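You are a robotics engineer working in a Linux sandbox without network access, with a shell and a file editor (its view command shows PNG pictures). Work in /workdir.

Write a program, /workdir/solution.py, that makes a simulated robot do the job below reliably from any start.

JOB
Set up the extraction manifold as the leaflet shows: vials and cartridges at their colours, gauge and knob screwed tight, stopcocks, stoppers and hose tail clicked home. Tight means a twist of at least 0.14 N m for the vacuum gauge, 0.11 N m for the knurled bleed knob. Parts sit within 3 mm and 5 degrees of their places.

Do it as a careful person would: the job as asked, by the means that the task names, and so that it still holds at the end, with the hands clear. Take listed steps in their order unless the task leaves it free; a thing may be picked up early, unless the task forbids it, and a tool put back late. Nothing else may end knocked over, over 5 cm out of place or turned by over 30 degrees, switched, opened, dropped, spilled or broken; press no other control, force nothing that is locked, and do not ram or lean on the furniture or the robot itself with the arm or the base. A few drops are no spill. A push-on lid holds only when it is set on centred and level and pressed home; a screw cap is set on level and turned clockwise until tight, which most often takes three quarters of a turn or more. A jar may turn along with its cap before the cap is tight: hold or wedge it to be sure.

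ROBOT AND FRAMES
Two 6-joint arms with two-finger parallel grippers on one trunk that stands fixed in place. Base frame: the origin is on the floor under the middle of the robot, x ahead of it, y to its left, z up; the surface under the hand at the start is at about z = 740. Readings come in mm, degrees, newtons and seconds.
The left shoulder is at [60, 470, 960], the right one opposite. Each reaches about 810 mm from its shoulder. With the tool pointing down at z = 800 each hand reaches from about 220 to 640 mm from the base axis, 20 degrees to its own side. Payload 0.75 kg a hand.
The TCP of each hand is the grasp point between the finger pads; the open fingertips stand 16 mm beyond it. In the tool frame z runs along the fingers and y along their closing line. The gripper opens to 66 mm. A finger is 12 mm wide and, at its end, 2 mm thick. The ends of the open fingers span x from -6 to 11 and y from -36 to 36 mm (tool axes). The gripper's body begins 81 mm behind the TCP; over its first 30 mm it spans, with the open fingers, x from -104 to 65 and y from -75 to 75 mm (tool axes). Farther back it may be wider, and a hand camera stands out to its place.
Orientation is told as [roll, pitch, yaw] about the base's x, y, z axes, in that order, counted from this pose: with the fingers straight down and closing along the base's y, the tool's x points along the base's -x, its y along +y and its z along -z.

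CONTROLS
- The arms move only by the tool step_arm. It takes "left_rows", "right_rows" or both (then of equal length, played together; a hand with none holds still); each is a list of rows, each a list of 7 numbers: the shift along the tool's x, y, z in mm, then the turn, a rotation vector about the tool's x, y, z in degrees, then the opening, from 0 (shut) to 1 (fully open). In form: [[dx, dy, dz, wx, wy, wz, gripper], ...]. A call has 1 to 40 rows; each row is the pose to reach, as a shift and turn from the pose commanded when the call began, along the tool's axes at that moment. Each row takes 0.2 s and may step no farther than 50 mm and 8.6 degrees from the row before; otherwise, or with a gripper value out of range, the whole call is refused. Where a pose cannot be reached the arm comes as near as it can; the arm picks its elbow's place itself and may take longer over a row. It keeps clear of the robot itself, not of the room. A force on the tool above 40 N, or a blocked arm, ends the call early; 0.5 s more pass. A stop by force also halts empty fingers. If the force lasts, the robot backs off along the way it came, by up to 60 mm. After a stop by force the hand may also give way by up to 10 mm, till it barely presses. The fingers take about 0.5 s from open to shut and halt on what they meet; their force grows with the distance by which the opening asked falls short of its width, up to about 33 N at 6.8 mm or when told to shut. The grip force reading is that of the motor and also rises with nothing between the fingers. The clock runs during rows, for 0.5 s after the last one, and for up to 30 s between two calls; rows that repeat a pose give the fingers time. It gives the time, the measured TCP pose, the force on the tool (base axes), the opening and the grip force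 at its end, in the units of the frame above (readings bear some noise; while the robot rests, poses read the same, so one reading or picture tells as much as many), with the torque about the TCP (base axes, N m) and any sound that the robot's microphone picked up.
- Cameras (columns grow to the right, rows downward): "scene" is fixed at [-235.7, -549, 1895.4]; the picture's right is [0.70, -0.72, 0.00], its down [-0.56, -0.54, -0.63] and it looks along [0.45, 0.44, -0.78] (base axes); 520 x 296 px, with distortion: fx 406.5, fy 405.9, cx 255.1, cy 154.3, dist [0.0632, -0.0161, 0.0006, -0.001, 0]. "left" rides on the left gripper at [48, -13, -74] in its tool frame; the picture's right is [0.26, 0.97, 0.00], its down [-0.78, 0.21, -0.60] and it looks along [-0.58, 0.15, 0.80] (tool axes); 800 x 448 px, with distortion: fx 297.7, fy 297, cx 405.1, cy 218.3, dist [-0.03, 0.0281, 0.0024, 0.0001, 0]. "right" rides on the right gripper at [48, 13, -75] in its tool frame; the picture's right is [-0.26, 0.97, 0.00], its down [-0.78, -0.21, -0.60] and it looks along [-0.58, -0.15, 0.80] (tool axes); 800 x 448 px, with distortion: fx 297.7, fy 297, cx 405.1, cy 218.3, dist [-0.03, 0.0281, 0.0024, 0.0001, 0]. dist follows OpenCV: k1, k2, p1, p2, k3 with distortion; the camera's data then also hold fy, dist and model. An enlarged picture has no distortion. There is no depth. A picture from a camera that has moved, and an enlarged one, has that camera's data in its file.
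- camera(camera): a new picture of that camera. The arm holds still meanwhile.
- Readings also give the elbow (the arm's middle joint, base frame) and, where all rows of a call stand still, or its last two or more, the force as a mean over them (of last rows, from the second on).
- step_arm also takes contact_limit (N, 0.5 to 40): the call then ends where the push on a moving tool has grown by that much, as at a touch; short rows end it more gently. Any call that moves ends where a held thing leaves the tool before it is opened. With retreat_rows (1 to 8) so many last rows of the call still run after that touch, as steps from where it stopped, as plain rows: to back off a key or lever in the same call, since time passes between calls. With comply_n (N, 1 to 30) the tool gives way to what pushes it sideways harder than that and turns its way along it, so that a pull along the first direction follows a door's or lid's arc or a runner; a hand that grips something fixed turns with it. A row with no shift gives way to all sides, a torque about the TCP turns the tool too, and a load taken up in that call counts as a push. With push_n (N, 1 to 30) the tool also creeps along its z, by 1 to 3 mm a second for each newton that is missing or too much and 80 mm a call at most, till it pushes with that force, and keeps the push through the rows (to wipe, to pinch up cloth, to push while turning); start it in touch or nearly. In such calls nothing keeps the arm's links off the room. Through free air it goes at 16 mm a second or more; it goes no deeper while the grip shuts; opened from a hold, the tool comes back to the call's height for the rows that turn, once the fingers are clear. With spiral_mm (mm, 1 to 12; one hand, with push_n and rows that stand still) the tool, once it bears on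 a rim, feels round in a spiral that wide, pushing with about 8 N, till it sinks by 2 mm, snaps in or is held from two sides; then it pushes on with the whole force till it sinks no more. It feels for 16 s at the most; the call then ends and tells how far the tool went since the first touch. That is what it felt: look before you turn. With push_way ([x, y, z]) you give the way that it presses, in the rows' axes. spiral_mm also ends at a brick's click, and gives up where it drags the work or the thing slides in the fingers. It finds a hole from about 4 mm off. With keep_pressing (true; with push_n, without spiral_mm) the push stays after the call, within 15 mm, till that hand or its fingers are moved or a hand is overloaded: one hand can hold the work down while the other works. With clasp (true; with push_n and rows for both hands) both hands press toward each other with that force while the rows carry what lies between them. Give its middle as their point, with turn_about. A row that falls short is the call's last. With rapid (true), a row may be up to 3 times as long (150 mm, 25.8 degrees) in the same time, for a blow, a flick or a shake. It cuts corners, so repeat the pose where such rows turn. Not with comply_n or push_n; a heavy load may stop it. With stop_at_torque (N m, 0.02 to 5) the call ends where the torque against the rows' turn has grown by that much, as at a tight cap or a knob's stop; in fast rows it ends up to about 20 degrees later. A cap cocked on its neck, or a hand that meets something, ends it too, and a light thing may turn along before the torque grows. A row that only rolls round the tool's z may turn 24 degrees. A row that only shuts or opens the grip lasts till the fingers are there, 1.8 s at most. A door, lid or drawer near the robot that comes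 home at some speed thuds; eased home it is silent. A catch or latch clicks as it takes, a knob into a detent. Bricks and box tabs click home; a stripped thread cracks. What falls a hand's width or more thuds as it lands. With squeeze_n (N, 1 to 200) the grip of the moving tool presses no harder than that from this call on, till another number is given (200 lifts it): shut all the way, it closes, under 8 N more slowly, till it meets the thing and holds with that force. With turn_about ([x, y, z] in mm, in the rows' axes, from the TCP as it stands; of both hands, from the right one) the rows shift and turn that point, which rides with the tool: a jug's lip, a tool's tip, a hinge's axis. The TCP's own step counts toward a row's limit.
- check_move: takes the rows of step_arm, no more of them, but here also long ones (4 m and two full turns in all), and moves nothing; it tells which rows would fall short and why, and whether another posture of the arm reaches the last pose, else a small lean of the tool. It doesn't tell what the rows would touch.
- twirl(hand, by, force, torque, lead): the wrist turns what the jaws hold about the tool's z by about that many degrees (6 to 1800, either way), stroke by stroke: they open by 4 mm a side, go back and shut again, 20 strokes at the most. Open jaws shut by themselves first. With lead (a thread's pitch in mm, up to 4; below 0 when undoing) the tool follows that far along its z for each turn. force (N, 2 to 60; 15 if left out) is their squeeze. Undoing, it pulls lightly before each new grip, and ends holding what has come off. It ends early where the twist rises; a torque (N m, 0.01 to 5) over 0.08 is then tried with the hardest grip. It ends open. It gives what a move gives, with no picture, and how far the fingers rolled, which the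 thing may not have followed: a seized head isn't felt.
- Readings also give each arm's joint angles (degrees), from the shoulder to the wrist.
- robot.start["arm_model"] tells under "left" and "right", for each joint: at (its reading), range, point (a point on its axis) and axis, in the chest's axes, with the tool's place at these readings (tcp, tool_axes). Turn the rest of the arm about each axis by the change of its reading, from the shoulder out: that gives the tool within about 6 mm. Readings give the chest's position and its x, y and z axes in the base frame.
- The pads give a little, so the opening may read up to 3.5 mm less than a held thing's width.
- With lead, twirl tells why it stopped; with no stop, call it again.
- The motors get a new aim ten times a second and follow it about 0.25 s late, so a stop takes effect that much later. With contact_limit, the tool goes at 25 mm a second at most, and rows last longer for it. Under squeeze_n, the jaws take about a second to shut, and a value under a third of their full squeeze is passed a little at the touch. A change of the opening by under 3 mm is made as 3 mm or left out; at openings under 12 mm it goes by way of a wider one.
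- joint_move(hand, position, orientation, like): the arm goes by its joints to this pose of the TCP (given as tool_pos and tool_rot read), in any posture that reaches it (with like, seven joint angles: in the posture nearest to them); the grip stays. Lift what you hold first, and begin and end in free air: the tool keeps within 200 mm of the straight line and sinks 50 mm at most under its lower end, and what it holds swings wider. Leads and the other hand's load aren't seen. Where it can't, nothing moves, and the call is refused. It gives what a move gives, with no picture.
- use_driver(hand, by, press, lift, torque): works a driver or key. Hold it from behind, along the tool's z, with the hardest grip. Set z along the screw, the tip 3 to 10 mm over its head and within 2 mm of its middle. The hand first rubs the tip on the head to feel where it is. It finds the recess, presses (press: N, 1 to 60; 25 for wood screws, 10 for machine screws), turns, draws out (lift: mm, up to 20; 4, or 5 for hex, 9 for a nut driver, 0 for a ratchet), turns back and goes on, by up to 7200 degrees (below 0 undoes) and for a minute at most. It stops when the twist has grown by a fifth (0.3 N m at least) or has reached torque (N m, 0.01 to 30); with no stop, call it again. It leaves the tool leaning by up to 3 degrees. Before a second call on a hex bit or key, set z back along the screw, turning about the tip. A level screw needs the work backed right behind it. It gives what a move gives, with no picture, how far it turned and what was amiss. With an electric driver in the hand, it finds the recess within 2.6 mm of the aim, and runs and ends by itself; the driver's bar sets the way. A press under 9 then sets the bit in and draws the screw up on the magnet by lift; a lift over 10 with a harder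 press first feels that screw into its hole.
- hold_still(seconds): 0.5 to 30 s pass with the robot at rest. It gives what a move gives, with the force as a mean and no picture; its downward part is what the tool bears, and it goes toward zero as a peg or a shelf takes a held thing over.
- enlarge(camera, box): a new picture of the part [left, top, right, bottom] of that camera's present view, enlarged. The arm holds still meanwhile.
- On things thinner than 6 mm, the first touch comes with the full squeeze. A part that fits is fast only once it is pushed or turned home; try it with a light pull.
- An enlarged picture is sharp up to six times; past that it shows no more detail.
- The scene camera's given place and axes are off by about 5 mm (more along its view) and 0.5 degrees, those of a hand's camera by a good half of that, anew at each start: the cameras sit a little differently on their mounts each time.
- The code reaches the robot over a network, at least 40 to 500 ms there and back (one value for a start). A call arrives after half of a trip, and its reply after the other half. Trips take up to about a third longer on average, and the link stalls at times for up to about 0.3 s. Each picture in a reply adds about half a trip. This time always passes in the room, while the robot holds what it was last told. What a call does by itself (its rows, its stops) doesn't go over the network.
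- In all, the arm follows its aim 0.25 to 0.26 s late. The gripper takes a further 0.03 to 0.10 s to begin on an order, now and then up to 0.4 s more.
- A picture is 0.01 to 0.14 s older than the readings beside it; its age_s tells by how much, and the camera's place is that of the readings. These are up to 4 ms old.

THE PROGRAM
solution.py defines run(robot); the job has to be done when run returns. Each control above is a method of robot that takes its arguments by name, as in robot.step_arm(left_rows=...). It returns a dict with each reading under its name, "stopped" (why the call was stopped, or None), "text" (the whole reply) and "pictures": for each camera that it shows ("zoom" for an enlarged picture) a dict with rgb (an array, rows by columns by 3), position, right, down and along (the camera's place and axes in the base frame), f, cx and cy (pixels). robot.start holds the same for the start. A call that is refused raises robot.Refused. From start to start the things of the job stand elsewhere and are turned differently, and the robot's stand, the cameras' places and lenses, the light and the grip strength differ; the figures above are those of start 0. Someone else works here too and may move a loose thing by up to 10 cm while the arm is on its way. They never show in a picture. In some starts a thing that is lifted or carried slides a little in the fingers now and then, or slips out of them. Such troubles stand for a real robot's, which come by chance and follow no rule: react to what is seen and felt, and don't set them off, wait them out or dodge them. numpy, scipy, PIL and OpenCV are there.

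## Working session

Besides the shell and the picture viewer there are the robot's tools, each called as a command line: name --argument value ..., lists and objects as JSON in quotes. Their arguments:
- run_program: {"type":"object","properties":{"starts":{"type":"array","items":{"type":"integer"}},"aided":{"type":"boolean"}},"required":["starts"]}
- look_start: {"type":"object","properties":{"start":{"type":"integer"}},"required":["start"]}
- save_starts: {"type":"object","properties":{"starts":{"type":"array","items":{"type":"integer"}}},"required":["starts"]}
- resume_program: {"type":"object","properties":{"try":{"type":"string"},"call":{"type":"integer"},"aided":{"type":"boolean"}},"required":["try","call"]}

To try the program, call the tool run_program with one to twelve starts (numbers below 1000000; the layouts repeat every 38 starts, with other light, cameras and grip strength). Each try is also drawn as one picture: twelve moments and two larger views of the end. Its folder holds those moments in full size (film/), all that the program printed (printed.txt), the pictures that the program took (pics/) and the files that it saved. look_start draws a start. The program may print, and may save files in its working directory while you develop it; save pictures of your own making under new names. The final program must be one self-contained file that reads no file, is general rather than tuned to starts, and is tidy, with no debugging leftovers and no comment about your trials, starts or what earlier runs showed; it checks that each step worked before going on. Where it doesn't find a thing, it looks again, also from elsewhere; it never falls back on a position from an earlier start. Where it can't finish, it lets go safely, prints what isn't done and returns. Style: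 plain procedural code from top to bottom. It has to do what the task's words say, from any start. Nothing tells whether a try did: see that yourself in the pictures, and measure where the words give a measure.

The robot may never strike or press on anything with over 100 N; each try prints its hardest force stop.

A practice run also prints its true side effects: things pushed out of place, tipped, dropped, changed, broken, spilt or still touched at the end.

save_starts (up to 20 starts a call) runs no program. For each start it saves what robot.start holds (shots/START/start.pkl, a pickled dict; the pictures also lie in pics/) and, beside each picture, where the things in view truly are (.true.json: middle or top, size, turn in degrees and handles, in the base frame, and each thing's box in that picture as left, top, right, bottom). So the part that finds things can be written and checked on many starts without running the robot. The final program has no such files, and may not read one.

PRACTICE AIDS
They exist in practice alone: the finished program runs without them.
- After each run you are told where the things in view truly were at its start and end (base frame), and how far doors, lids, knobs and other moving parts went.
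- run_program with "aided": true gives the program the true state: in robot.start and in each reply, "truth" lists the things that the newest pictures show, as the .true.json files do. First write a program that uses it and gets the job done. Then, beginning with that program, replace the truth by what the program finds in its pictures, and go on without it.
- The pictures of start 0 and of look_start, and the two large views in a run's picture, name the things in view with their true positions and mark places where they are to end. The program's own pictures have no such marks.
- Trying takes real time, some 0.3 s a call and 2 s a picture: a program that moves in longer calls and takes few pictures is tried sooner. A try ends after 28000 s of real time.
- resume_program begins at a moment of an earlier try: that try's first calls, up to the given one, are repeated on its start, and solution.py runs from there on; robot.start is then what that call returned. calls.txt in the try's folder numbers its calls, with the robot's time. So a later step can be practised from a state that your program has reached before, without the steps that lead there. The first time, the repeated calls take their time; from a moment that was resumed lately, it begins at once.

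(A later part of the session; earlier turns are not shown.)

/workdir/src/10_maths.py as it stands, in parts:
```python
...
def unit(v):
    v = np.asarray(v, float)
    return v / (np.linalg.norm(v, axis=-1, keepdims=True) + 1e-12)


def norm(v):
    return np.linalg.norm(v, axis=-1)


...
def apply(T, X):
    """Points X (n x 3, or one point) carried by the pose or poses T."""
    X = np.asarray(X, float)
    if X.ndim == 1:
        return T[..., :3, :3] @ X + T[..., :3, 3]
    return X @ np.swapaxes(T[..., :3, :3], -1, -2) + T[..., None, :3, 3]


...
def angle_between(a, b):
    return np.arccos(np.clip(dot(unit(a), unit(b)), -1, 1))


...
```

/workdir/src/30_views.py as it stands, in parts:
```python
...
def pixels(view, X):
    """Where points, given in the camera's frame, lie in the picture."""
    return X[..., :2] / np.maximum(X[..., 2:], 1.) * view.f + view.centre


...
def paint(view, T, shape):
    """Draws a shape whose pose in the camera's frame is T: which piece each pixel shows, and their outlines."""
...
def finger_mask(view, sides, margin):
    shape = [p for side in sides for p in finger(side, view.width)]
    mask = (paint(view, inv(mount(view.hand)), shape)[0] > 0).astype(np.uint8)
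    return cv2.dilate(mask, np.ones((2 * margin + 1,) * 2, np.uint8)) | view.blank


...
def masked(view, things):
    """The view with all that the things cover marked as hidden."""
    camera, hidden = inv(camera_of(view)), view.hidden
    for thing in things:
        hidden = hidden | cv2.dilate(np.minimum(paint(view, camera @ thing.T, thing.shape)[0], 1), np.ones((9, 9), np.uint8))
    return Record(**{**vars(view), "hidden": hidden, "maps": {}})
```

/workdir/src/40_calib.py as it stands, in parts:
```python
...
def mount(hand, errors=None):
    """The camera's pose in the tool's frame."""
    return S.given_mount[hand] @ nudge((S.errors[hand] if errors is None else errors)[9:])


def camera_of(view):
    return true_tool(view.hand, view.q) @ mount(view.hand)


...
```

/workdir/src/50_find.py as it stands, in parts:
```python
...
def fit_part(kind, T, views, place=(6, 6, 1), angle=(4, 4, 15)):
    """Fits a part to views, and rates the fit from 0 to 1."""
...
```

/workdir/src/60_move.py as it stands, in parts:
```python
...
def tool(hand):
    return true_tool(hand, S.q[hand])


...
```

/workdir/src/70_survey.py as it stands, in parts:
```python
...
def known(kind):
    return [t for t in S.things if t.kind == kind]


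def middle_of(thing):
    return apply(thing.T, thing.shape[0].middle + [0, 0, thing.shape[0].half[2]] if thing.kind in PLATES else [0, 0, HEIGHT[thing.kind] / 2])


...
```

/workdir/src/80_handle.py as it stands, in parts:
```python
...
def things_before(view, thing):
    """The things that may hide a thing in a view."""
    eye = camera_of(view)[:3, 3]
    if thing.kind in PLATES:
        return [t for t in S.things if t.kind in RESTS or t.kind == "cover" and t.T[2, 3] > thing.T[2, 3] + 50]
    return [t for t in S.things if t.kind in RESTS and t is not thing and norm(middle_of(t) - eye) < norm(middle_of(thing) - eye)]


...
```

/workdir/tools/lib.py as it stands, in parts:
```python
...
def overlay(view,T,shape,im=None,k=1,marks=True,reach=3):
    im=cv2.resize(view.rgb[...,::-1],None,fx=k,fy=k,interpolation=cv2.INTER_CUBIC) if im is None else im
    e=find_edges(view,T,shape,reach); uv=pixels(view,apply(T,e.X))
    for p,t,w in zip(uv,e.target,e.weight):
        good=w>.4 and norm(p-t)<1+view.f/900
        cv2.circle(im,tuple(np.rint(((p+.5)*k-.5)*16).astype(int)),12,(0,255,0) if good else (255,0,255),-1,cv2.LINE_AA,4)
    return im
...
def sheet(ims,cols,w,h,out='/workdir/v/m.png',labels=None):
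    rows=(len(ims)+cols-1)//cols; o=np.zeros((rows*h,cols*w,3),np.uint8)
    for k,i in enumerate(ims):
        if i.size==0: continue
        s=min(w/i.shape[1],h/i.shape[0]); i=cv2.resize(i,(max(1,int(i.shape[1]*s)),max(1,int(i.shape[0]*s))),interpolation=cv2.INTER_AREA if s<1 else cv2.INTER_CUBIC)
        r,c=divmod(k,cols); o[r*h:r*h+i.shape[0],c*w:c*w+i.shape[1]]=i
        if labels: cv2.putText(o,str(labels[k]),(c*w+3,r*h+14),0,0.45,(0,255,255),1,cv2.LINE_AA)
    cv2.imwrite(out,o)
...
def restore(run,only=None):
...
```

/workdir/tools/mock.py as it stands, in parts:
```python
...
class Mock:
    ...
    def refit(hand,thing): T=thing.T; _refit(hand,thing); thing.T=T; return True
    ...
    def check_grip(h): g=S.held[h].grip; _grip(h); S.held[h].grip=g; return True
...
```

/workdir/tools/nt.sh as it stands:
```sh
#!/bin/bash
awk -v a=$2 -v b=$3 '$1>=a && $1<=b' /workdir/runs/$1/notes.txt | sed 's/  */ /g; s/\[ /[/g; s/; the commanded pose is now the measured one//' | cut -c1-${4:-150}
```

View /workdir/v/m.png

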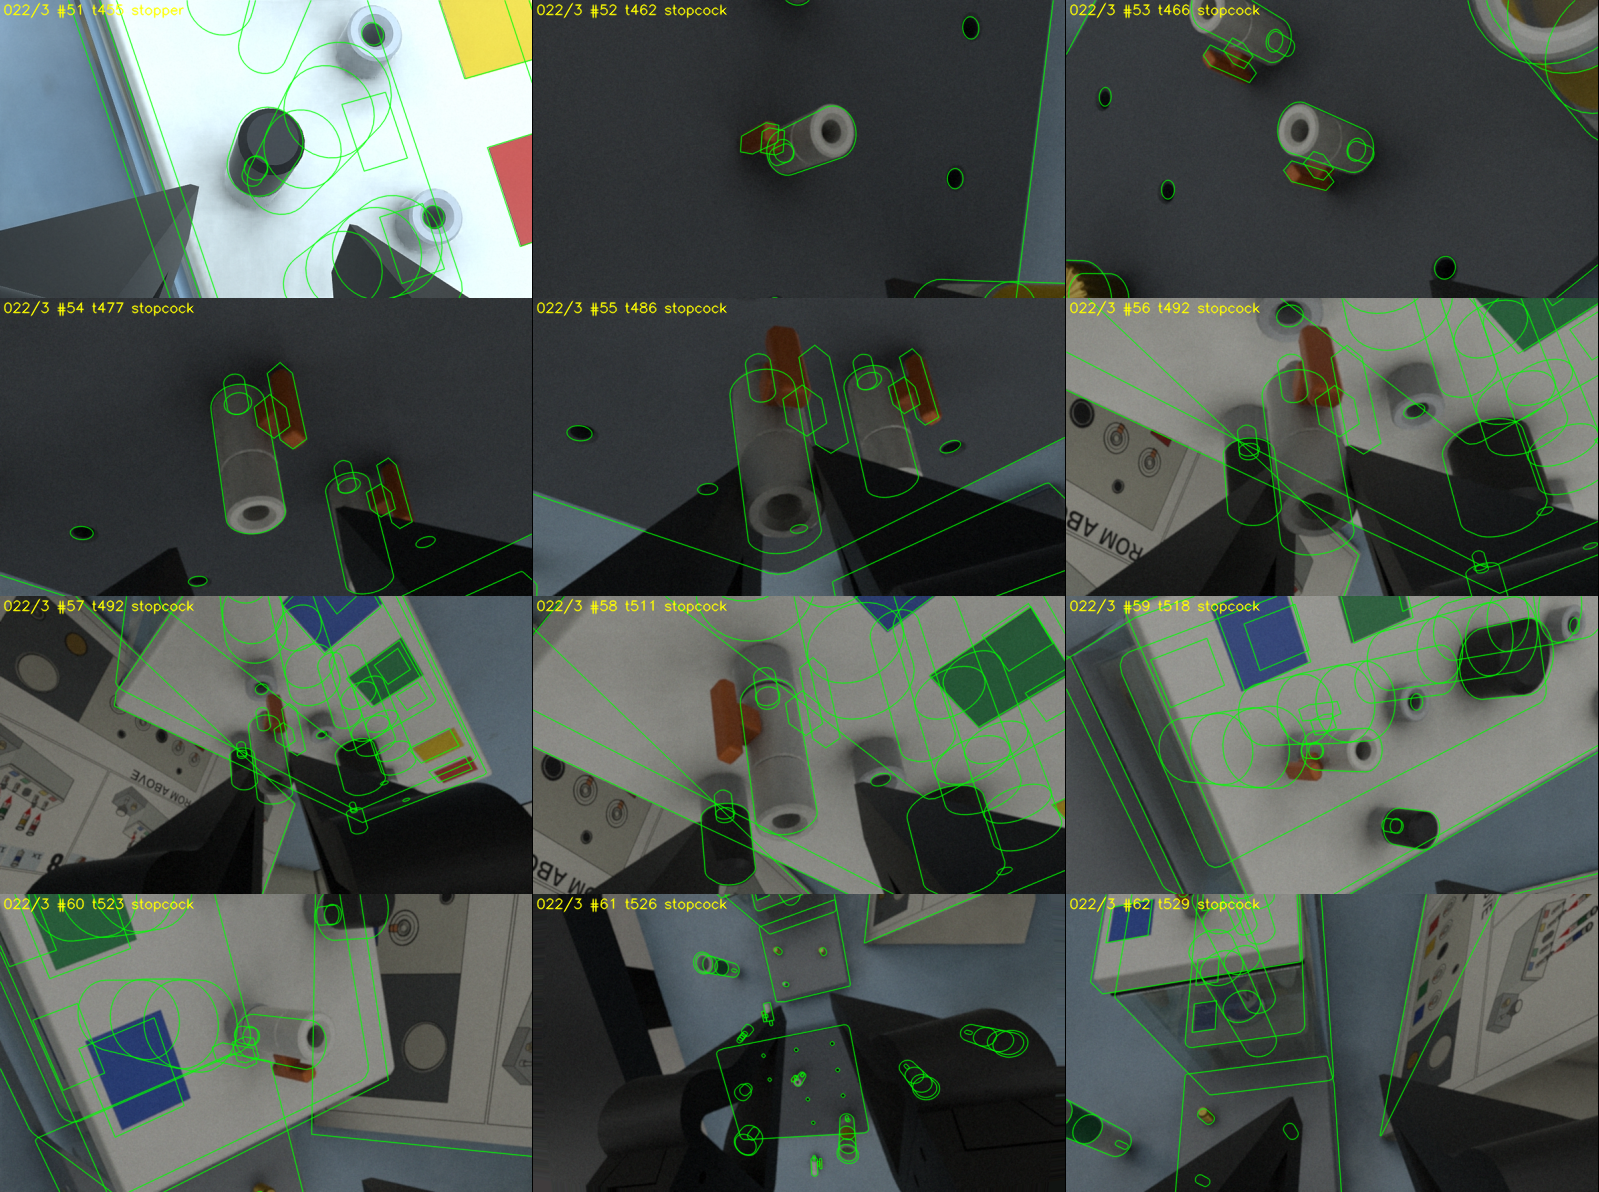

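```bash
cd /workdir; for n in 8 14 1 5 12 3; do echo "== $n"; grep -A40 'plan stopcock' runs/022_start$n/notes.txt | grep -e 'plan stopcock' -e 'closed' -e 'grip stopcock' -e 'press' -e 'refit stopcock' -e snap | sed 's/  */ /g; s/\[ /[/g' | awk '/plan/{printf "\n%s %s t%s h%s g%s:",$1,$4,$6,$8,$10} /closed/{printf " w%s",$3} /grip stop/&&!/plan/{printf " G%s/%s",$4,$5} /press/{printf " P%d(%s)",$3,$6} /snap/{printf " SNAP"} /refit/{printf " r%s",$4}' | sed 's/]//g; s/\.00//g'; echo; done
```

```text
== 8

515 right t50 h34.50 g1.93: r0.59 w10.30 G6/0.61 G6/0.66 P14(-0.5) P19(-0.64) SNAP P23(-2.13) r0.73
568 right t0 h29.80 g1.07: r0.93 w10.60 G1/0.76 G1/0.77 r0.87
612 left t20 h34.50 g1.41: r0.84 w18.80
952 left t40 h34.50 g1.37: r0.68 w10.80 G6/0.71 G6/0.58 P14(-2.77) P19(-3.08) SNAP P23(-4.3) r0.53
1004 left t-70 h29.80 g2.15: r0.85 w10.60 G1/0.80 G6/0.39 r0.53
1076 left t0 h25.10 g0.83: r0.48 w10.80 G6/0.68 G6/0.57 P14(-0.6) SNAP P19(-1.79) r0.44
== 14

439 left t30 h34.50 g1.02: r0.77 w10.80 G1/0.73 G6/0.61 P14(-1.81) SNAP P19(-2.94) r0.39
510 left t20 h29.80 g1.04: r0.89 w10.80 G1/0.81 G6/0.55 P14(-0.19) P19(-0.26) SNAP P23(-1.31) r0.41
606 left t40 h34.50 g1.37: r0.62 w18.30
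943 left t-80 h29.80 g1.97: r0.89 w7.80
978 left t90 h29.80 g2.02: r0.91 w10.80 G1/0.83 G1/0.87 r0.88
1038 left t50 h29.80 g2.01: r0.92 w10.50 G1/0.81 G6/0.71 P14(-0.28) P19(-0.39) P23(-1.07) SNAP P27(-2.47) r0.53 Gstopcock/inf Gstopcock/inf Gstopcock/inf Gstopcock/inf
1199 right t-100 h11 g2.29: r0.63 w0 Gstopcock/inf
1239 left t110 h29.80 g2.15:
== 1

658 right t30 h34.50 g1.36: r0.82 w10.30 G6/0.44 G6/0.12 P14(-0.83) SNAP P19(-1.16) r0.03
706 right t50 h34.50 g1.49: r0.77 w18.90
740 right t-70 h29.80 g2.15: r0.90 w10.30 G1/0.76 G6/0.45 r0.40
1042 right t70 h29.80 g2.25: r0.90 w10.30 G1/0.82 G6/0.33
== 5

681 right t30 h34.50 g1.36: r0.80 w18.60
717 right t30 h34.50 g1.36: r0.79 w10.80 G6/0.28 G6/0.09 P14(-0.47) SNAP P19(-1.41) r0.03
776 right t-90 h29.80 g2.02: r0.94 w10.50 G1/0.76 G1/0.78 r0.87
822 right t-50 h34.50 g1.93: r0.78 w10.20 G6/0.43 G6/0.22 P14(-0.52) P19(-0.72) P23(-0.93) SNAP P27(-8.17) SNAP r0.39
892 right t100 h29.80 g1.97: r0.79 w10.80 G6/0.27 G6/0.46 r0.21
1214 right t0 h29.80 g1.07: r0.92 w10.80 G1/0.74 G2/0.71
== 12

707 right t50 h34.50 g1.93: r0.68 w10.60 G6/0.59 G6/0.64 P14(-0.2) SNAP P19(-1.5) r0.67
1098 right t-90 h29.80 g2.02: r0.39
1137 right t70 h29.80 g2.25: r0.90 w9.90 G6/0.62 G6/0.31 r0.11
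== 3

466 right t30 h34.50 g1.36: r0.85 w10.80 G6/0.46 G6/0.14 P14(-2.28) P19(-3.07) P23(-3.12) P27(-13.27) r0.12
769 right t30 h34.50 g1.36: r0.84 w10.20 G6/0.41 G6/0.18 SNAP SNAP
1112 right t30 h29.80 g0.99: r0.82 w10.80 G6/0.38 G6/0.20 SNAP
```

```bash
cd /workdir; cat > tools/gripsheet.py <<'E'
"""dev: gripsheet.py kind RUN... : the views before and after each take"""
import sys; sys.path.insert(0,'/workdir/tools')
from lib import *
kind=sys.argv[1]; ims=[]; labels=[]
for run in sys.argv[2:]:
    D,V=restore(run,[])
    for a,v in zip(V[:-1],V[1:]):
        if v.held and kind in v.held[0] and not a.held:
            im=cv2.imread(f'/workdir/runs/{run}/views/{v.n}.png',-1); v.rgb=im[...,:3].copy(); im=np.clip(im[...,2::-1]*S.gain[v.hand][::-1]*1.1,0,255).astype(np.uint8).copy()
            T=inv(mount(v.hand))@v.held[1]; sh=SHAPES[v.held[0]]
            for _,_,uv in paint(v,T,sh)[1]: cv2.polylines(im,[np.rint(uv*16).astype(np.int32)],True,(0,255,0),1,cv2.LINE_AA,4)
            c=pixels(v,apply(T,np.vstack([p.points for p in sh]))); m=((c.min(0)+c.max(0))/2).astype(int); x=np.clip(m[0]-224,0,352)
            ims.append(im[:,x:x+448]); labels.append(f"{run.split('start')[1]} #{v.n} t{v.t:.0f} {v.hand[0]}")
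sheet(ims,7,228,228,labels=labels)
E
rm -f v/m.png; python tools/gripsheet.py stopcock 022_start{8,14,1,5,12,3}
```

```text
(no output)
```

View /workdir/v/m.png

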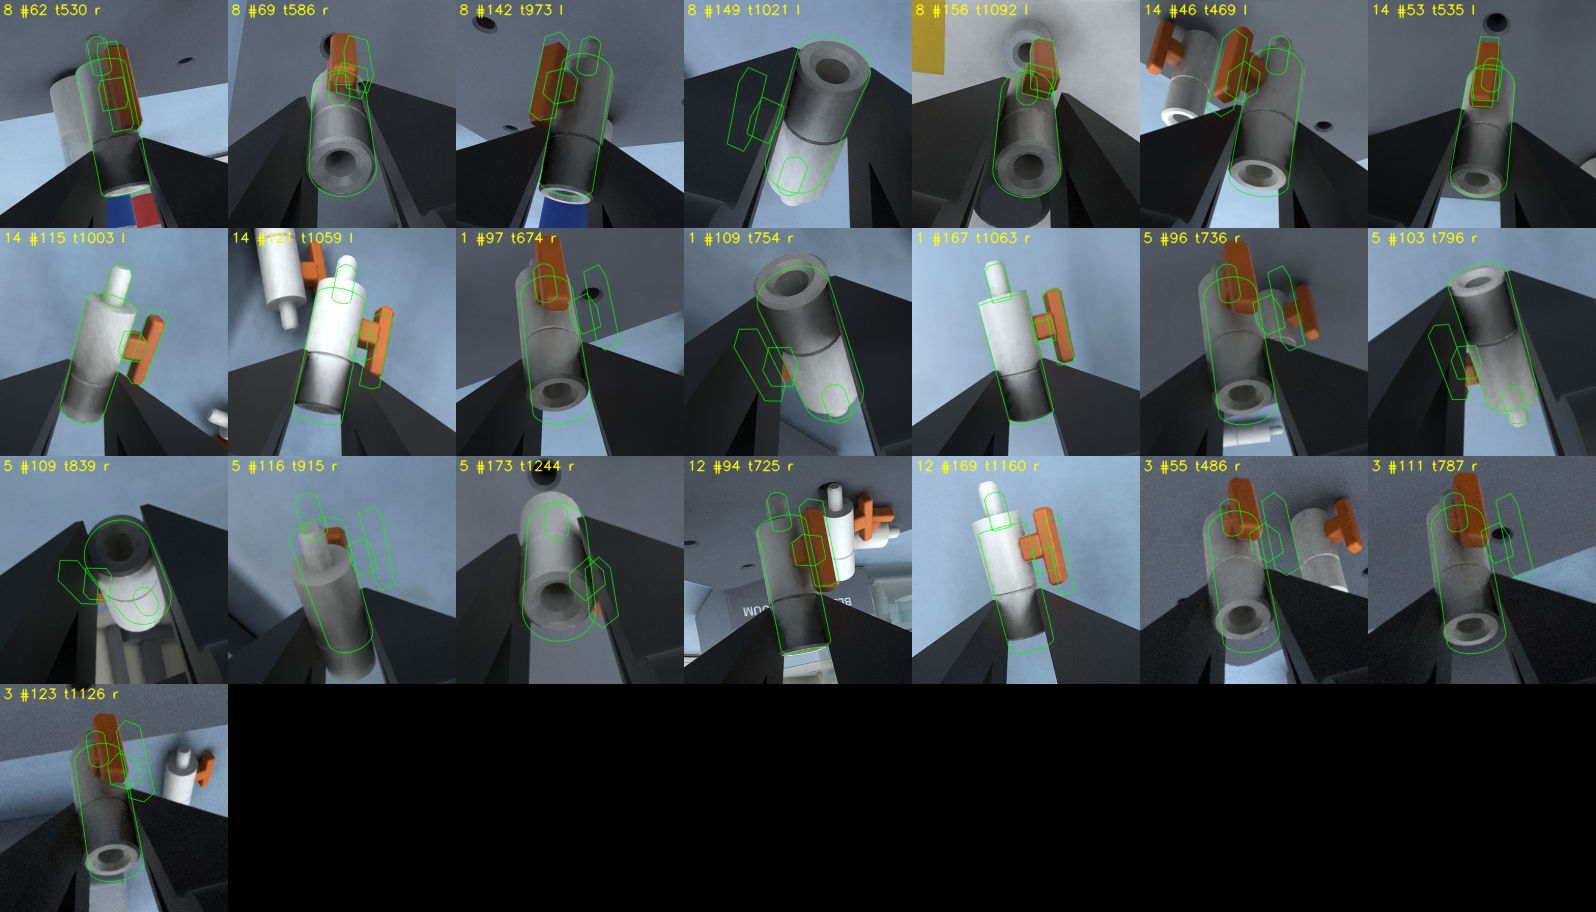

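```bash
cd /workdir; tools/nt.sh 022_start12 600 632; tools/nt.sh 022_start12 682 800; tools/nt.sh 022_start3 800 812; rm -f v/m.png; python tools/show.py c4 o 022_start12 t610-625 t690-790
```

```text
600 refit stopper 0.85 0.85 87 [0.03 0.42 0.03] [1.11 0.45 0.19] [-0.01 0.02 1. 871.59]
600 off stopper [-0.26 0.33 0.03 1.23 -0.17 -59.71]
600 DONE stopper
600 off stopper [254.63 -267.84 -122.22 0.01 -0.28 42.73]
600 plan stopper left tilt 30 height 21.50 grip 1.36 take 3.38 total 4.65 direct 4.65 False
609 refit stopper 0.64 0.64 93 [1.87 -2.12 0.39] [-0.37 0.04 0.5 ] [0. -0.01 1. 750.27]
615 arrive [-0.23 0.53 -1.57]
616 >> 279 step_arm stopped in row 1 (left hand): the held thing left the tool
616 closed 0.00 of 13.00 25.80
616 !! the fingers missed the stopper
631 inspect stopper [354. -121. 763.] [('plugged', 0.86), ('inverted', 0.7), ('lying', 0.22)]
631 seen stopper plugged 0.86 [344. -111. 763.] 2
631 off stopper [243.62 -266.59 -121.69 0.88 -2.31 42.22]
631 plan stopper left tilt 30 height 21.50 grip 1.36 take 3.85 total 5.12 direct 5.12 False
682 refit stopper 0.79 0.79 98 [0.26 0.19 -0.04] [1.64 0.09 6.33] [0. 0.02 1. 871.94]
682 off stopper [0.07 0.31 -0.03 1.61 -0.35 -23.83]
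682 DONE stopper
699 inspect stopcock [407. -69. 769.] [('lying', 0.69), ('lying', 0.4), ('lying', 0.38)]
699 seen stopcock lying 0.69 [404. -68. 764.] 90
707 inspect stopcock [412. -113. 769.] [('plugged', 0.93), ('lying', 0.34), ('plugged', 0.34)]
707 seen stopcock plugged 0.93 [412. -146. 769.] 0
707 off stopcock [170.53 -212.33 -122.24 0.47 -0.21 -10.89]
707 plan stopcock right tilt 50 height 34.50 grip 1.93 take 4.37 total 6.65 direct 6.65 False
716 refit stopcock 0.68 0.68 91 [-0.41 1.69 0.01] [0.65 0.6 0.29] [-0.01 0.01 1. 750.41]
721 arrive [0.3 0.48 1.3 ]
723 closed 10.60 of 11.90 32.90
725 grip stopcock 6 0.59 171 [0.45 -0.07 -2.99] [-1.39 1.41 -0.6 ]
725 turn 0.84
730 grip stopcock 6 0.64 168 [-0.28 -0.01 0.98] [-0.34 -1.39 -0.43]
730 plate cover 0.86 286 [-1.64 -0.76 -0.42 0.47 -0.21 0.05] sd [0.09 0.09 0.08 0.06]
735 arrive [0.01 -0.7 -5.16]
737 arrive [-0.54 -0.95 -7.1 ]
739 arrive [0.37 1.08 2.07]
741 arrive [-0.62 -1.39 -2.91]
743 sink 0 [-0.66 0.43 6.86] [1.9, 2.3, 4.0] 10.60
744 sink 0 [0.26 0.12 3.16] [-1.3, -1.6, 4.4] 10.60
746 sink 0 [0.28 0.24 3.06] [-1.1, -1.6, 4.6] 10.60
748 sink 5 [0.49 0.39 2.87] [2.5, 2.5, 11.3] 10.60
749 sink 10 [0.54 0.68 2.7 ] [-11.9, -15.2, 14.1] 10.60
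751 press 14 [-0.29 0.23 -0.2 ] [-4.9, -6.2, 20.9] 10.60
752 >> 342 step_arm heard: snap
752 press 19 [-0.26 0.26 -1.5 ] [-4.9, -7.7, 25.7] 10.60
758 refit stopcock 0.67 0.67 194 [0.15 0.24 0.1 ] [1.01 0.8 -2.16] [-0.01 0.02 1. 871.83]
758 off stopcock [-0.04 0.28 0.1 1. 0.8 -1.9 ]
758 DONE stopcock
766 inspect stopcock [417. -156. 769.] [('plugged', 0.02)]
769 plate tray 0.11 134 [0.41 -3.89 0.1 -0.1 -0.04 0.02] sd [3.17 31.61 31.49 4.93]
773 plate tray 0.17 162 [-1.64 -3.6 -0.36 -0.05 -0.04 0.28] sd [1.43 0.47 4.16 0.55]
776 plate tray 0.93 199 [0.3 -0.42 0.15 -0.13 -0.1 0.01] sd [0.06 0.1 0.21 0.04]
783 inspect stopcock [412. -148. 769.] [('plugged', 0.02)]
800 arrive [-2.34 -5.33 -27.01]
802 arrive [-3.96 -5.72 -25.83]
804 >> 411 step_arm heard: snap
804 arrive [-3.47 -1.39 -19.12]
806 >> 412 step_arm heard: pop
806 sink 0 [-0.43 -1.99 32.28] [-15.5, -15.7, -4.9] 10.20
807 sink 5 [-1.2 -3.27 35.46] [-15.8, -14.4, -5.6] 10.20
809 sink 10 [-0.86 -3.57 32.4 ] [-15.1, -13.9, -1.2] 10.20
810 sink 0 [0.76 -0.22 31.91] [16.3, 14.7, 9.0] 10.20
812 sink 5 [-0.46 -2.28 32.02] [-8.1, -8.3, -1.8] 10.20
```

View /workdir/v/m.png

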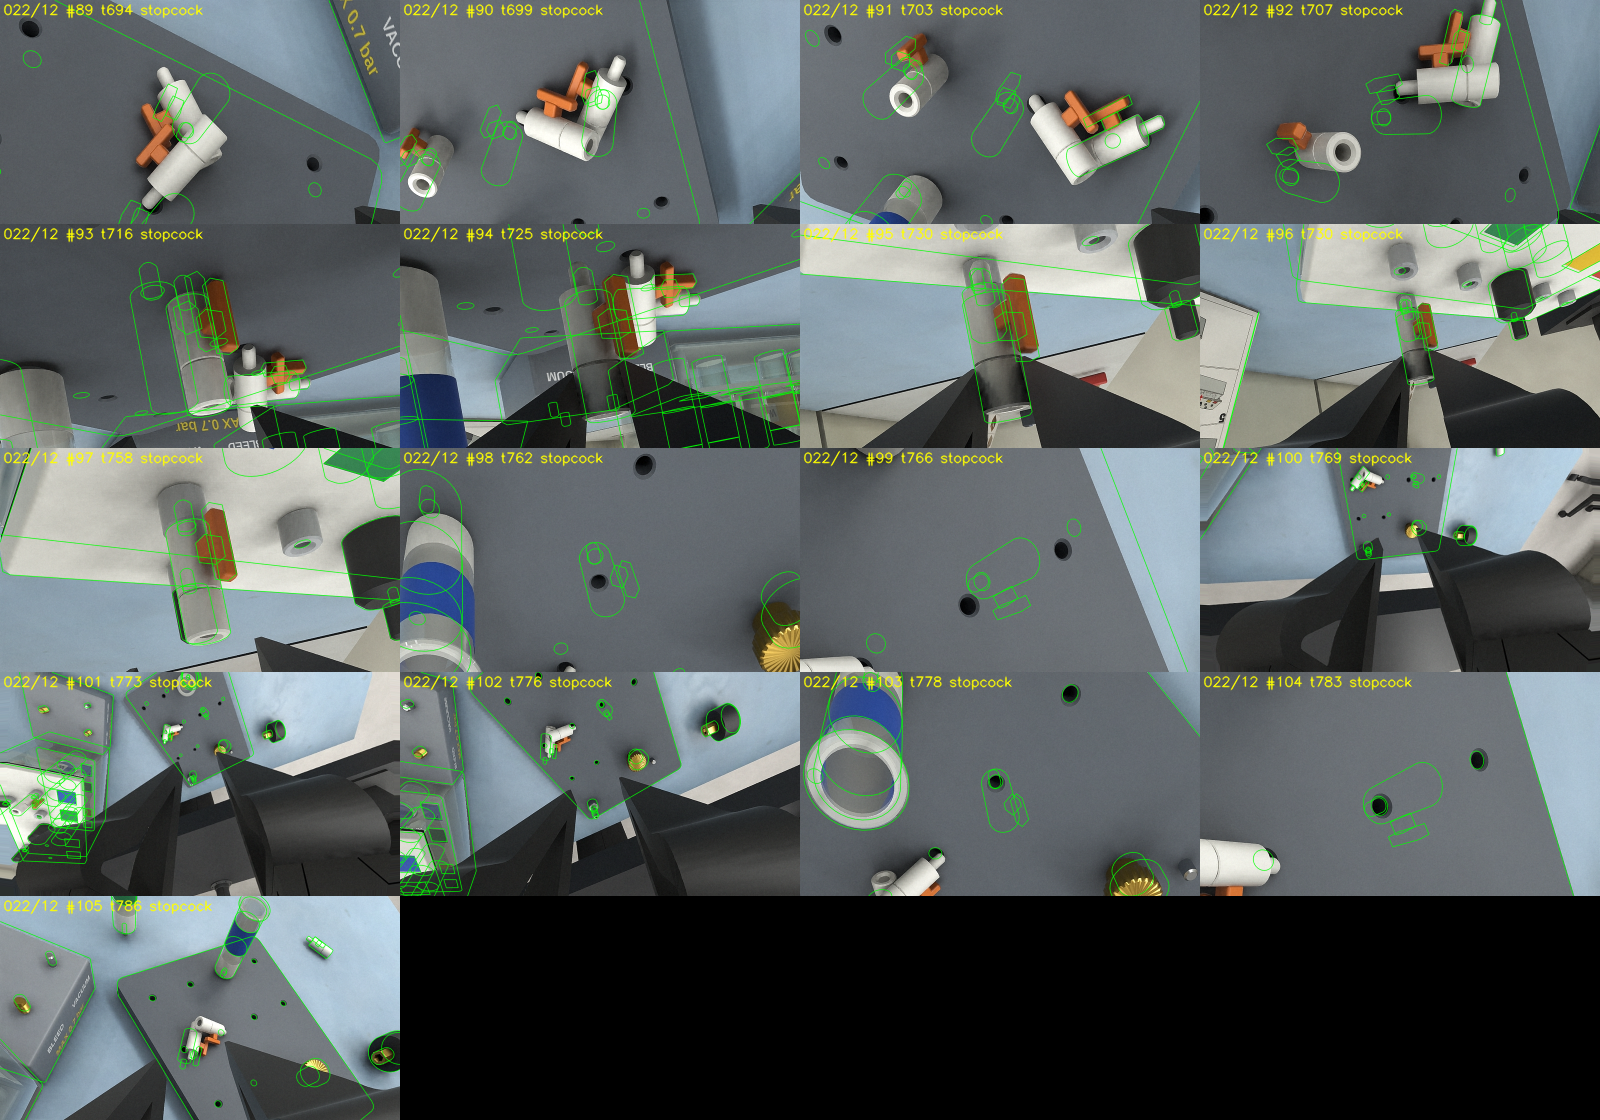

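```bash
cd /workdir; tools/nt.sh 022_start12 554 580; tools/nt.sh 022_start12 631 660; rm -f v/m.png; python tools/show.py c4 o 022_start12 t555-580 t605-655
```

```text
554 plate cover 0.90 294 [-2.11 -0.64 -0.28 -0.34 0.02 0.02] sd [0.09 0.06 0.14 0.04]
554 off cover [-2.11 -0.64 -0.28 -0.34 0.02 0.02]
554 DONE cover
554 off stopper [98.46 -239.02 -121.58 0.28 -0.18 38.75]
554 plan stopper left tilt 20 height 21.50 grip 1.41 take 2.77 total 3.73 direct 3.73 False
564 refit stopper 0.83 0.83 87 [0.39 -0.86 0.17] [0.4 0.54 1.41] [-0.01 0.01 1. 750.78]
569 arrive [-1.41 0.76 -0.59]
571 arrive [0.81 0.2 -0.45]
572 closed 11.80 of 13.00 33.00
575 grip stopper 2 0.85 83 [1.42 -0.21 -1.53] [-0.78 -0.1 -2.21]
575 turn 0.79
631 inspect stopper [354. -121. 763.] [('plugged', 0.86), ('inverted', 0.7), ('lying', 0.22)]
631 seen stopper plugged 0.86 [344. -111. 763.] 2
631 off stopper [243.62 -266.59 -121.69 0.88 -2.31 42.22]
631 plan stopper left tilt 30 height 21.50 grip 1.36 take 3.85 total 5.12 direct 5.12 False
644 refit stopper 0.71 0.71 93 [-0.36 -2.34 0.31] [0.01 1.28 1.17] [0.02 -0. 1. 750.72]
650 arrive [-0.97 -0.64 0.46]
651 arrive [-0.77 -0.84 1.05]
653 arrive [-0.33 -0.13 0.26]
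654 closed 11.80 of 13.00 33.00
657 grip stopper 2 0.91 99 [3.18 -0.49 -1.63] [0.96 1.83 -0.19]
657 turn 0.85
```

View /workdir/v/m.png

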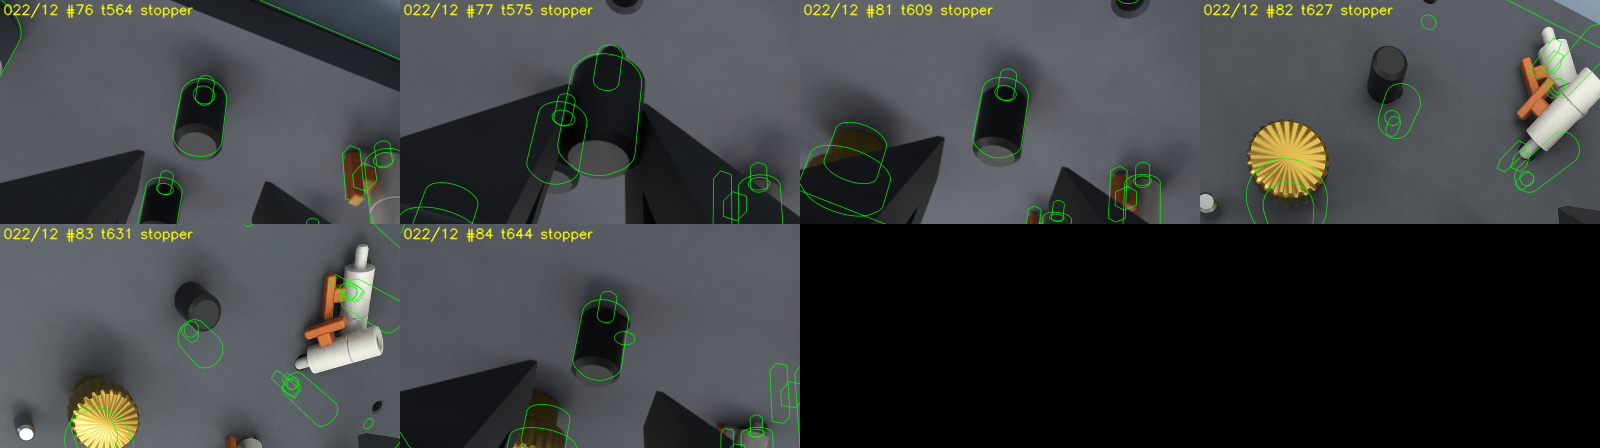

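```bash
cd /workdir; cat > tools/refits.py <<'E'
"""dev: refits.py kind mode RUN... : redo the fits of the views before each take (mode take), in the hand (hand) or after laying (lay)"""
import sys; sys.path.insert(0,'/workdir/tools')
from lib import *
import lib
kind,mode=sys.argv[1:3]; ims=[]; labels=[]; K=int(os.environ.get('K',1)); cols=int(os.environ.get('C',7))
for run in sys.argv[3:]:
    D,V=restore(run,[]); keep=list(S.things)
    for a,v,b in zip(V[:-2],V[1:-1],V[2:]):
        if mode=='take': ok=not v.held and b.held and kind in b.held[0]; k=ok and b.held[0]
        elif mode=='lay': ok=not v.held and a.held and kind in a.held[0]; k=ok and a.held[0]
        else: ok=v.held and kind in v.held[0] and (not a.held or a.t!=v.t and v.f>600); k=ok and v.held[0]
        if not ok: continue
        im=cv2.imread(f'/workdir/runs/{run}/views/{v.n}.png',-1); v.rgb=im[...,:3].copy(); v.blank=im[...,3].copy(); v.hidden=finger_mask(v,(-1,1),3)
        S.things=[Record(kind=kk,T=T,shape=SHAPES[kk]) for kk,T in v.T.values()]; S.q[v.hand]=v.q; S.width[v.hand]=v.width
        tip=apply(tool(v.hand),[0,0,40 if mode!='hand' else 10]); thing=min([t for t in S.things if t.kind==k],key=lambda t:norm(middle_of(t)-tip)); T0=thing.T
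        lib.take_view=lambda *a:v; out=[]; lib.note=lambda *a:out.append(a)
        if mode=='hand':
            S.held[v.hand]=Record(thing=thing,grip=v.held[1]); check_grip(v.hand); T=inv(mount(v.hand))@S.held[v.hand].grip; r=out[-1][3]; S.held[v.hand]=None
        else: refit(v.hand,thing); T=inv(camera_of(v))@thing.T; r=out[-1][2]
        w=Record(**{**vars(v)}); im=np.clip(v.rgb[...,::-1]*S.gain[v.hand][::-1]*float(os.environ.get('B',1.3)),0,255).astype(np.uint8).copy()
        im=overlay(v,T,thing.shape,im)
        c=pixels(v,apply(T,np.vstack([p.points for p in thing.shape]))); m=((c.min(0)+c.max(0))/2).astype(int); h=int(min(224,np.ptp(c,axis=0).max()*.62)); m=np.clip(m,h,[800-h,448-h])
        ims.append(im[m[1]-h:m[1]+h,m[0]-h:m[0]+h]); labels.append(f"{run.split('start')[1]}#{v.n} {r:.2f}")
        if os.environ.get('V'): print(labels[-1],gap(T0,thing.T)*[1,1,1,57,57,57])
print(len(ims),np.mean([float(l.split()[1]) for l in labels])); w=1600//cols; sheet(ims[:cols*5],cols,w,w,labels=labels)
E
rm -f v/m.png; python tools/refits.py stopper take 022_start{0,8,14,1,5,12,3}
```

```text
14 0.8092857142857142
```

View /workdir/v/m.png

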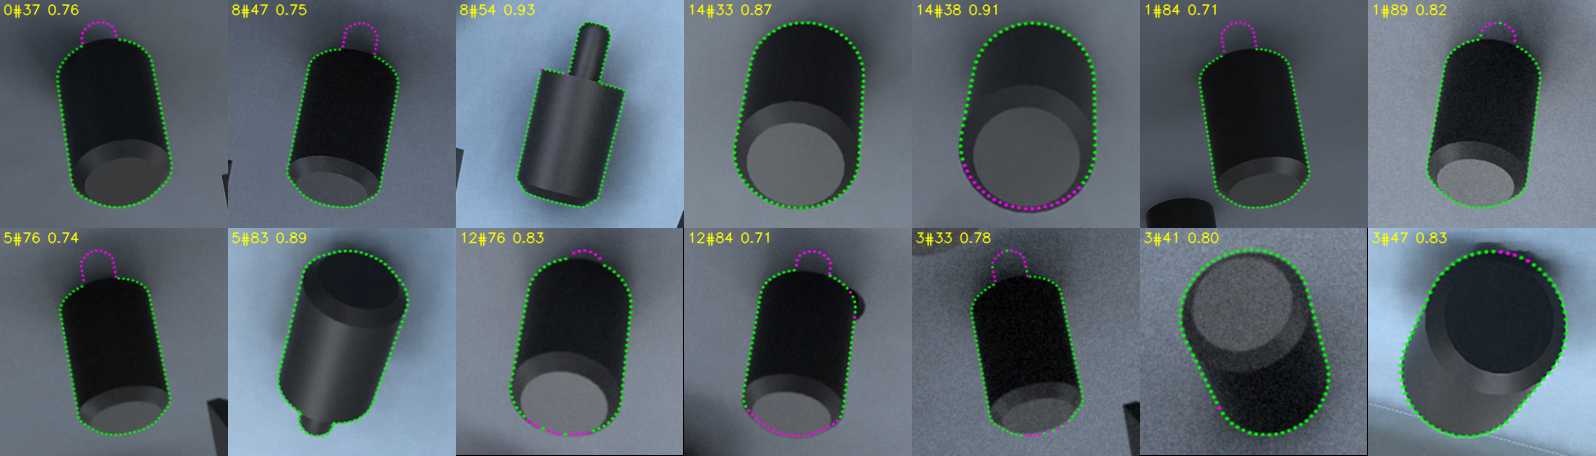

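```bash
cd /workdir; cat > tools/t_depth.py <<'E'
import sys; sys.path.insert(0,'/workdir/tools')
from lib import *
for run in sys.argv[1:]:
    D,V=restore(run,[])
    for a,v,b in zip(V[:-2],V[1:-1],V[2:]):
        if v.held or v.f<700 or v.tag not in('stopper','stopcock'): continue
        S.things=[Record(kind=kk,T=T,shape=SHAPES[kk]) for kk,T in v.T.values()]; S.q[v.hand]=v.q
        tip=apply(tool(v.hand),[0,0,40]); c=[t for t in S.things if t.kind==v.tag and norm(middle_of(t)-tip)<22 and t.T[2,3]<760 and t.T[2,2]>.9]
        if not c: continue
        t=c[0]; im=cv2.imread(f'/workdir/runs/{run}/views/{v.n}.png',-1); v.rgb=im[...,:3].copy(); v.blank=im[...,3].copy(); v.hidden=finger_mask(v,(-1,1),3)
        tray=known('tray')[0]; H=apply(tray.T,np.c_[TRAY_HOLES,np.full(10,10.)]); hole=H[norm(H-t.T[:3,3]).argmin()]; C=camera_of(v); ray=unit(hole-C[:3,3]); e1=unit(ray*[1,1,0]); e2=np.cross(EZ,e1)
        out=[]
        for pl in ((5,5,.7),(5,5,.05),(5,5,5)):
            f=fit_part(t.kind,t.T,[masked(v,things_before(v,t))],pl,(2,2,8)); d=apply(f.T,[0,0,16])-hole-[0,0,16]; out.append(np.array([d@e1,d@e2,d[2]]).round(1))
        g=b.held and b.held[0]==t.kind
        print(run[4:],v.n,v.hand[0],t.kind[4:],round(angle_between(ray,-EZ)/DEG),round(norm(hole-C[:3,3])),f'{f.rating:.2f}',*out)
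E
python tools/t_depth.py 022_start{0,8,14,1,5,12,3}
```

```text
start0 37 r per 45 140 0.76 [-0.1  0.5  0.4] [-0.2  0.5  0.5] [-0.   0.5  0.2]
start8 47 l per 54 135 0.75 [-1.1 -0.7  0.5] [-1.2 -0.7  0.6] [-1.  -0.7  0.3]
start8 61 r cock 61 143 0.71 [-0.5  1.4 -1.9] [-1.3  1.5 -2.2] [-1.3  1.4  0.1]
start8 68 r cock 20 153 0.92 [ 0.1 -0.3 -0.5] [ 0.2 -0.3 -0.6] [-0.5 -0.3  0.9]
start8 72 r cock 19 153 0.90 [-0.1 -0.2  0.1] [-0.1 -0.2 -0. ] [-0.6 -0.2  1.1]
start8 75 l cock 34 151 0.85 [-1.1 -1.3  0.6] [-1.1 -1.3  0.6] [-1.3 -1.3  1. ]
start8 141 l cock 50 140 0.81 [ 1.  -0.5 -0.7] [ 1.4 -0.5 -0.9] [-1.2 -0.6  1.3]
start14 33 l per 27 139 0.87 [ 1.8 -0.8  0.2] [ 1.9 -0.8  0. ] [ 1.5 -0.8  0.9]
start14 38 l per 21 142 0.91 [ 1.9  0.7 -1.6] [ 2.   0.7 -1.9] [1.3 0.7 0.3]
start14 45 l cock 42 144 0.77 [ 1.1 -0.3  2. ] [ 1.  -0.3  2. ] [ 1.5 -0.4  1.4]
start14 52 l cock 35 151 0.89 [ 0.  -0.6  1.1] [ 0.1 -0.6  0.9] [-0.5 -0.6  1.8]
start14 59 l cock 48 146 0.77 [0.1 0.2 3.3] [-0.2  0.2  3.5] [1.5 0.2 1.9]
start1 84 r per 54 133 0.71 [-0.3 -0.2  0.6] [-0.4 -0.2  0.7] [ 0.2 -0.2  0.3]
start1 89 l per 45 141 0.82 [ 0.1 -0.7  0.8] [ 0.1 -0.7  0.8] [ 0.2 -0.7  0.7]
start1 96 r cock 42 147 0.84 [-0.   0.  -0.1] [ 0.2  0.  -0.3] [-0.9  0.   0.9]
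start1 103 r cock 58 137 0.80 [ 0.3  0.7 -0.4] [ 0.9  0.7 -0.7] [-0.9  0.7  0.4]
start5 76 r per 55 139 0.74 [-0.2  0.5  0.6] [-0.1  0.4  0.6] [-0.2  0.5  0.6]
start5 90 r cock 43 154 0.83 [ 0.1  0.6 -0.1] [ 0.3  0.6 -0.3] [-1.2  0.6  1.3]
start5 95 r cock 43 156 0.83 [0.3 0.2 0.4] [0.5 0.2 0.3] [-0.6  0.2  1.3]
start5 172 r cock 19 160 0.92 [-0.5 -0.  -0.1] [-0.4 -0.  -0.2] [-1.1 -0.   1.6]
start12 76 l per 36 146 0.83 [1.1 0.3 0.4] [1.2 0.3 0.3] [0.5 0.3 1.3]
start12 81 l per 47 143 0.78 [ 2.3  0.3 -0. ] [ 2.7  0.3 -0.4] [0.3 0.2 2. ]
start12 84 l per 49 150 0.76 [-7.8 -6.8  0.4] [-7.5 -6.8  0.1] [-8.9 -6.7  1.6]
start12 93 r cock 59 135 0.74 [9.2 9.5 0.1] [9.2 9.5 0.1] [10.6  9.7 -0.8]
start3 33 r per 54 139 0.78 [0.1 0.6 0.4] [-0.4  0.6  0.8] [ 0.5  0.6 -0.1]
start3 38 r per 70 139 0.59 [ 1.5 -0.5  2.3] [ 1.2 -0.5  2.3] [ 0.2 -0.5 -0.2]
start3 41 r per 25 151 0.82 [-0.6 -0.9  0.2] [-0.7 -0.9  0.4] [ 0.1 -0.9 -1.2]
start3 54 r cock 43 153 0.84 [-0.3  0.1  0. ] [-0.3  0.1  0.1] [-0.2  0.1 -0.1]
start3 110 r cock 43 153 0.84 [-0.6  0.4 -0.2] [-0.5  0.4 -0.3] [-1.1  0.4  0.3]
start3 122 r cock 44 148 0.82 [-0.8  0.1  0.7] [-0.7  0.1  0.7] [-0.9  0.1  0.9]
```

```bash
cd /workdir; tools/nt.sh 022_start0 284 312; tools/nt.sh 022_start0 367 392 | head -12; echo; tools/nt.sh 022_start8 25 132 | head -40
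```

```text
284 refit blue vial 0.68 0.70 222 [0.97 1.45 -0.16] [0.03 -0.3 -1.01] [0. 0. 1. 752.14]
284 off blue vial [1.72 -0.26 -0.16 0.07 -0.29 13.95]
284 DONE blue vial
284 off cover [454.56 -13.38 -91.31 -0.22 0.22 147.33]
284 plan cover left tilt 10 height 50.75 grip 0.89 take 1.27 total 1.71 direct 1.71 False
297 plate chamber 0.83 143 [0.86 0.86 -0.34 -0.05 0.05 -0.1 ] sd [0.14 0.23 0.37 0.12]
305 plate cover 0.04 381 [-1.53 -0.36 2.01 0.07 -0.01 0.24] sd [0.31 1.14 1.01 0.56]
305 !! the cover is not where it was
309 plate cover 0.06 294 [-1.23 -2.16 0.91 0.07 -0.01 -0.69] sd [1.56 3.75 3.53 0.75]
312 plate cover 0.97 325 [-0.61 0.17 0.78 0.09 -0.11 -0.08] sd [0.14 0.12 0.24 0.05]
312 off cover [441.28 -62.62 -91.72 0.14 -0.21 157.91]
312 plan cover left tilt 20 height 50.75 grip 0.89 take 1.27 total 1.93 direct 1.93 False
367 plate cover 0.92 247 [-1.85 0.84 -0.53 0.13 0.16 0.04] sd [0.13 0.06 0.12 0.07]
367 off cover [-1.85 0.84 -0.53 0.13 0.16 0.04]
367 DONE cover
367 off stopper [-212.41 -68.43 -120.63 -0.6 -0.34 -66.87]
367 plan stopper right tilt 30 height 21.50 grip 1.36 take 2.58 total 3.84 direct 3.84 False
381 refit stopper 0.76 0.76 98 [0.81 0.2 -0.1 ] [1.08 0.06 2.7 ] [0.01 0.01 1. 751. ]
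386 arrive [0.37 -0.56 0.93]
387 closed 11.50 of 13.00 33.40
390 grip stopper 6 0.53 97 [-0.72 -0.67 -6.04] [1.02 -25.49 1.18]
390 turn inf
390 !! the stopper sits badly in the fingers
392 turn inf

26 grip carrier 1 0.92 352 [-0.41 0.2 0.12] [-0.08 -0.1 0.09]
26 turn 0.60
31 grip carrier 1 0.87 351 [-0.08 0.03 0.02] [-0.01 -0.03 0.01]
36 arrive [1.3 -1.06 1.36]
37 arrive [-1.18 1.31 -1.08]
39 arrive [1.13 -1.33 1.23]
40 arrive [-1.4 1.6 -1.97]
42 sink 0 [-0.49 -0.2 104.27] [2.6, -1.8, 4.0] 17.10
43 sink 0 [-0.29 -0.26 101.56] [2.0, -0.9, 4.0] 17.10
47 grip carrier 1 0.92 353 [0.04 0.04 -0. ] [-0.02 0.05 0.01]
47 plate chamber 0.82 45 [-0. -0.13 0.08 -0.13 -0.02 -0.05] sd [31.62 28.75 13.17 0.16]
49 arrive [0.68 0.31 0.16]
51 sink 0 [1.05 -1.23 0.62] [0.7, 0.4, 5.1] 17.10
56 plate carrier 0.84 309 [1.55 0.23 0.32 0.27 -0.02 0.12] sd [0.05 0.11 0.14 0.03]
56 plate chamber 0.92 136 [-0.49 -0.06 -0.25 0.13 -0.02 -0.1 ] sd [0.21 0.26 0.28 0.06]
56 off carrier [2.05 0.32 0.58 0.14 0. 0.22]
56 !! the carrier does not sit in its place
62 plate carrier 0.86 200 [0.76 0.24 0.19 -0.13 -0.03 -0.01] sd [0.13 0.32 0.37 0.08]
62 off carrier [2.8 0.56 0.77 0.01 -0.03 0.21]
62 plan carrier left tilt 0 height 71.00 grip 0.63 take 1.25 total 1.84 direct 1.84 False
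72 plate chamber 0.78 211 [1.82 0.71 -0.4 0.47 -0.4 0.01] sd [0.08 0.29 0.41 0.06]
74 plate carrier 0.83 278 [-2.12 -1.24 0.16 -0.16 0.17 -0.06] sd [0.08 0.14 0.16 0.05]
79 arrive [0.45 0.13 0.73]
80 closed 17.10 of 18 33.30
82 grip carrier 1 0.88 246 [0.21 0.33 4.08] [-0.2 0.21 0.14]
82 turn 0.58
82 !! no free way for the left arm
89 turn 2.78
89 !! no free way for the left arm
95 turn 2.78
95 !! no free way for the left arm
100 turn 2.78
100 !! no free way for the left arm
106 turn 2.78
119 grip carrier 1 0.82 243 [0.1 0.05 2.56] [-0.06 0.1 0.01]
123 arrive [-0.59 -0.33 0.54]
124 sink 0 [1.49 0.51 -0.59] [0.6, 0.3, 7.4] 17.10
132 plate carrier 0.84 184 [-1.41 1.76 0.21 -0.22 0.13 0.09] sd [0.19 0.6 0.44 0.09]
132 off carrier [-283.8 83.54 -5.93 -0.75 0.12 -44.46]
132 plan carrier left tilt 0 height 71.00 grip 0.63 take 1.02 total 1.61 direct 1.61 False
```

```bash
cd /workdir; rm -f v/m.png; python tools/show.py c4 o 022_start0 t305 t390 022_start8 t56-74
```

```text
(no output)
```

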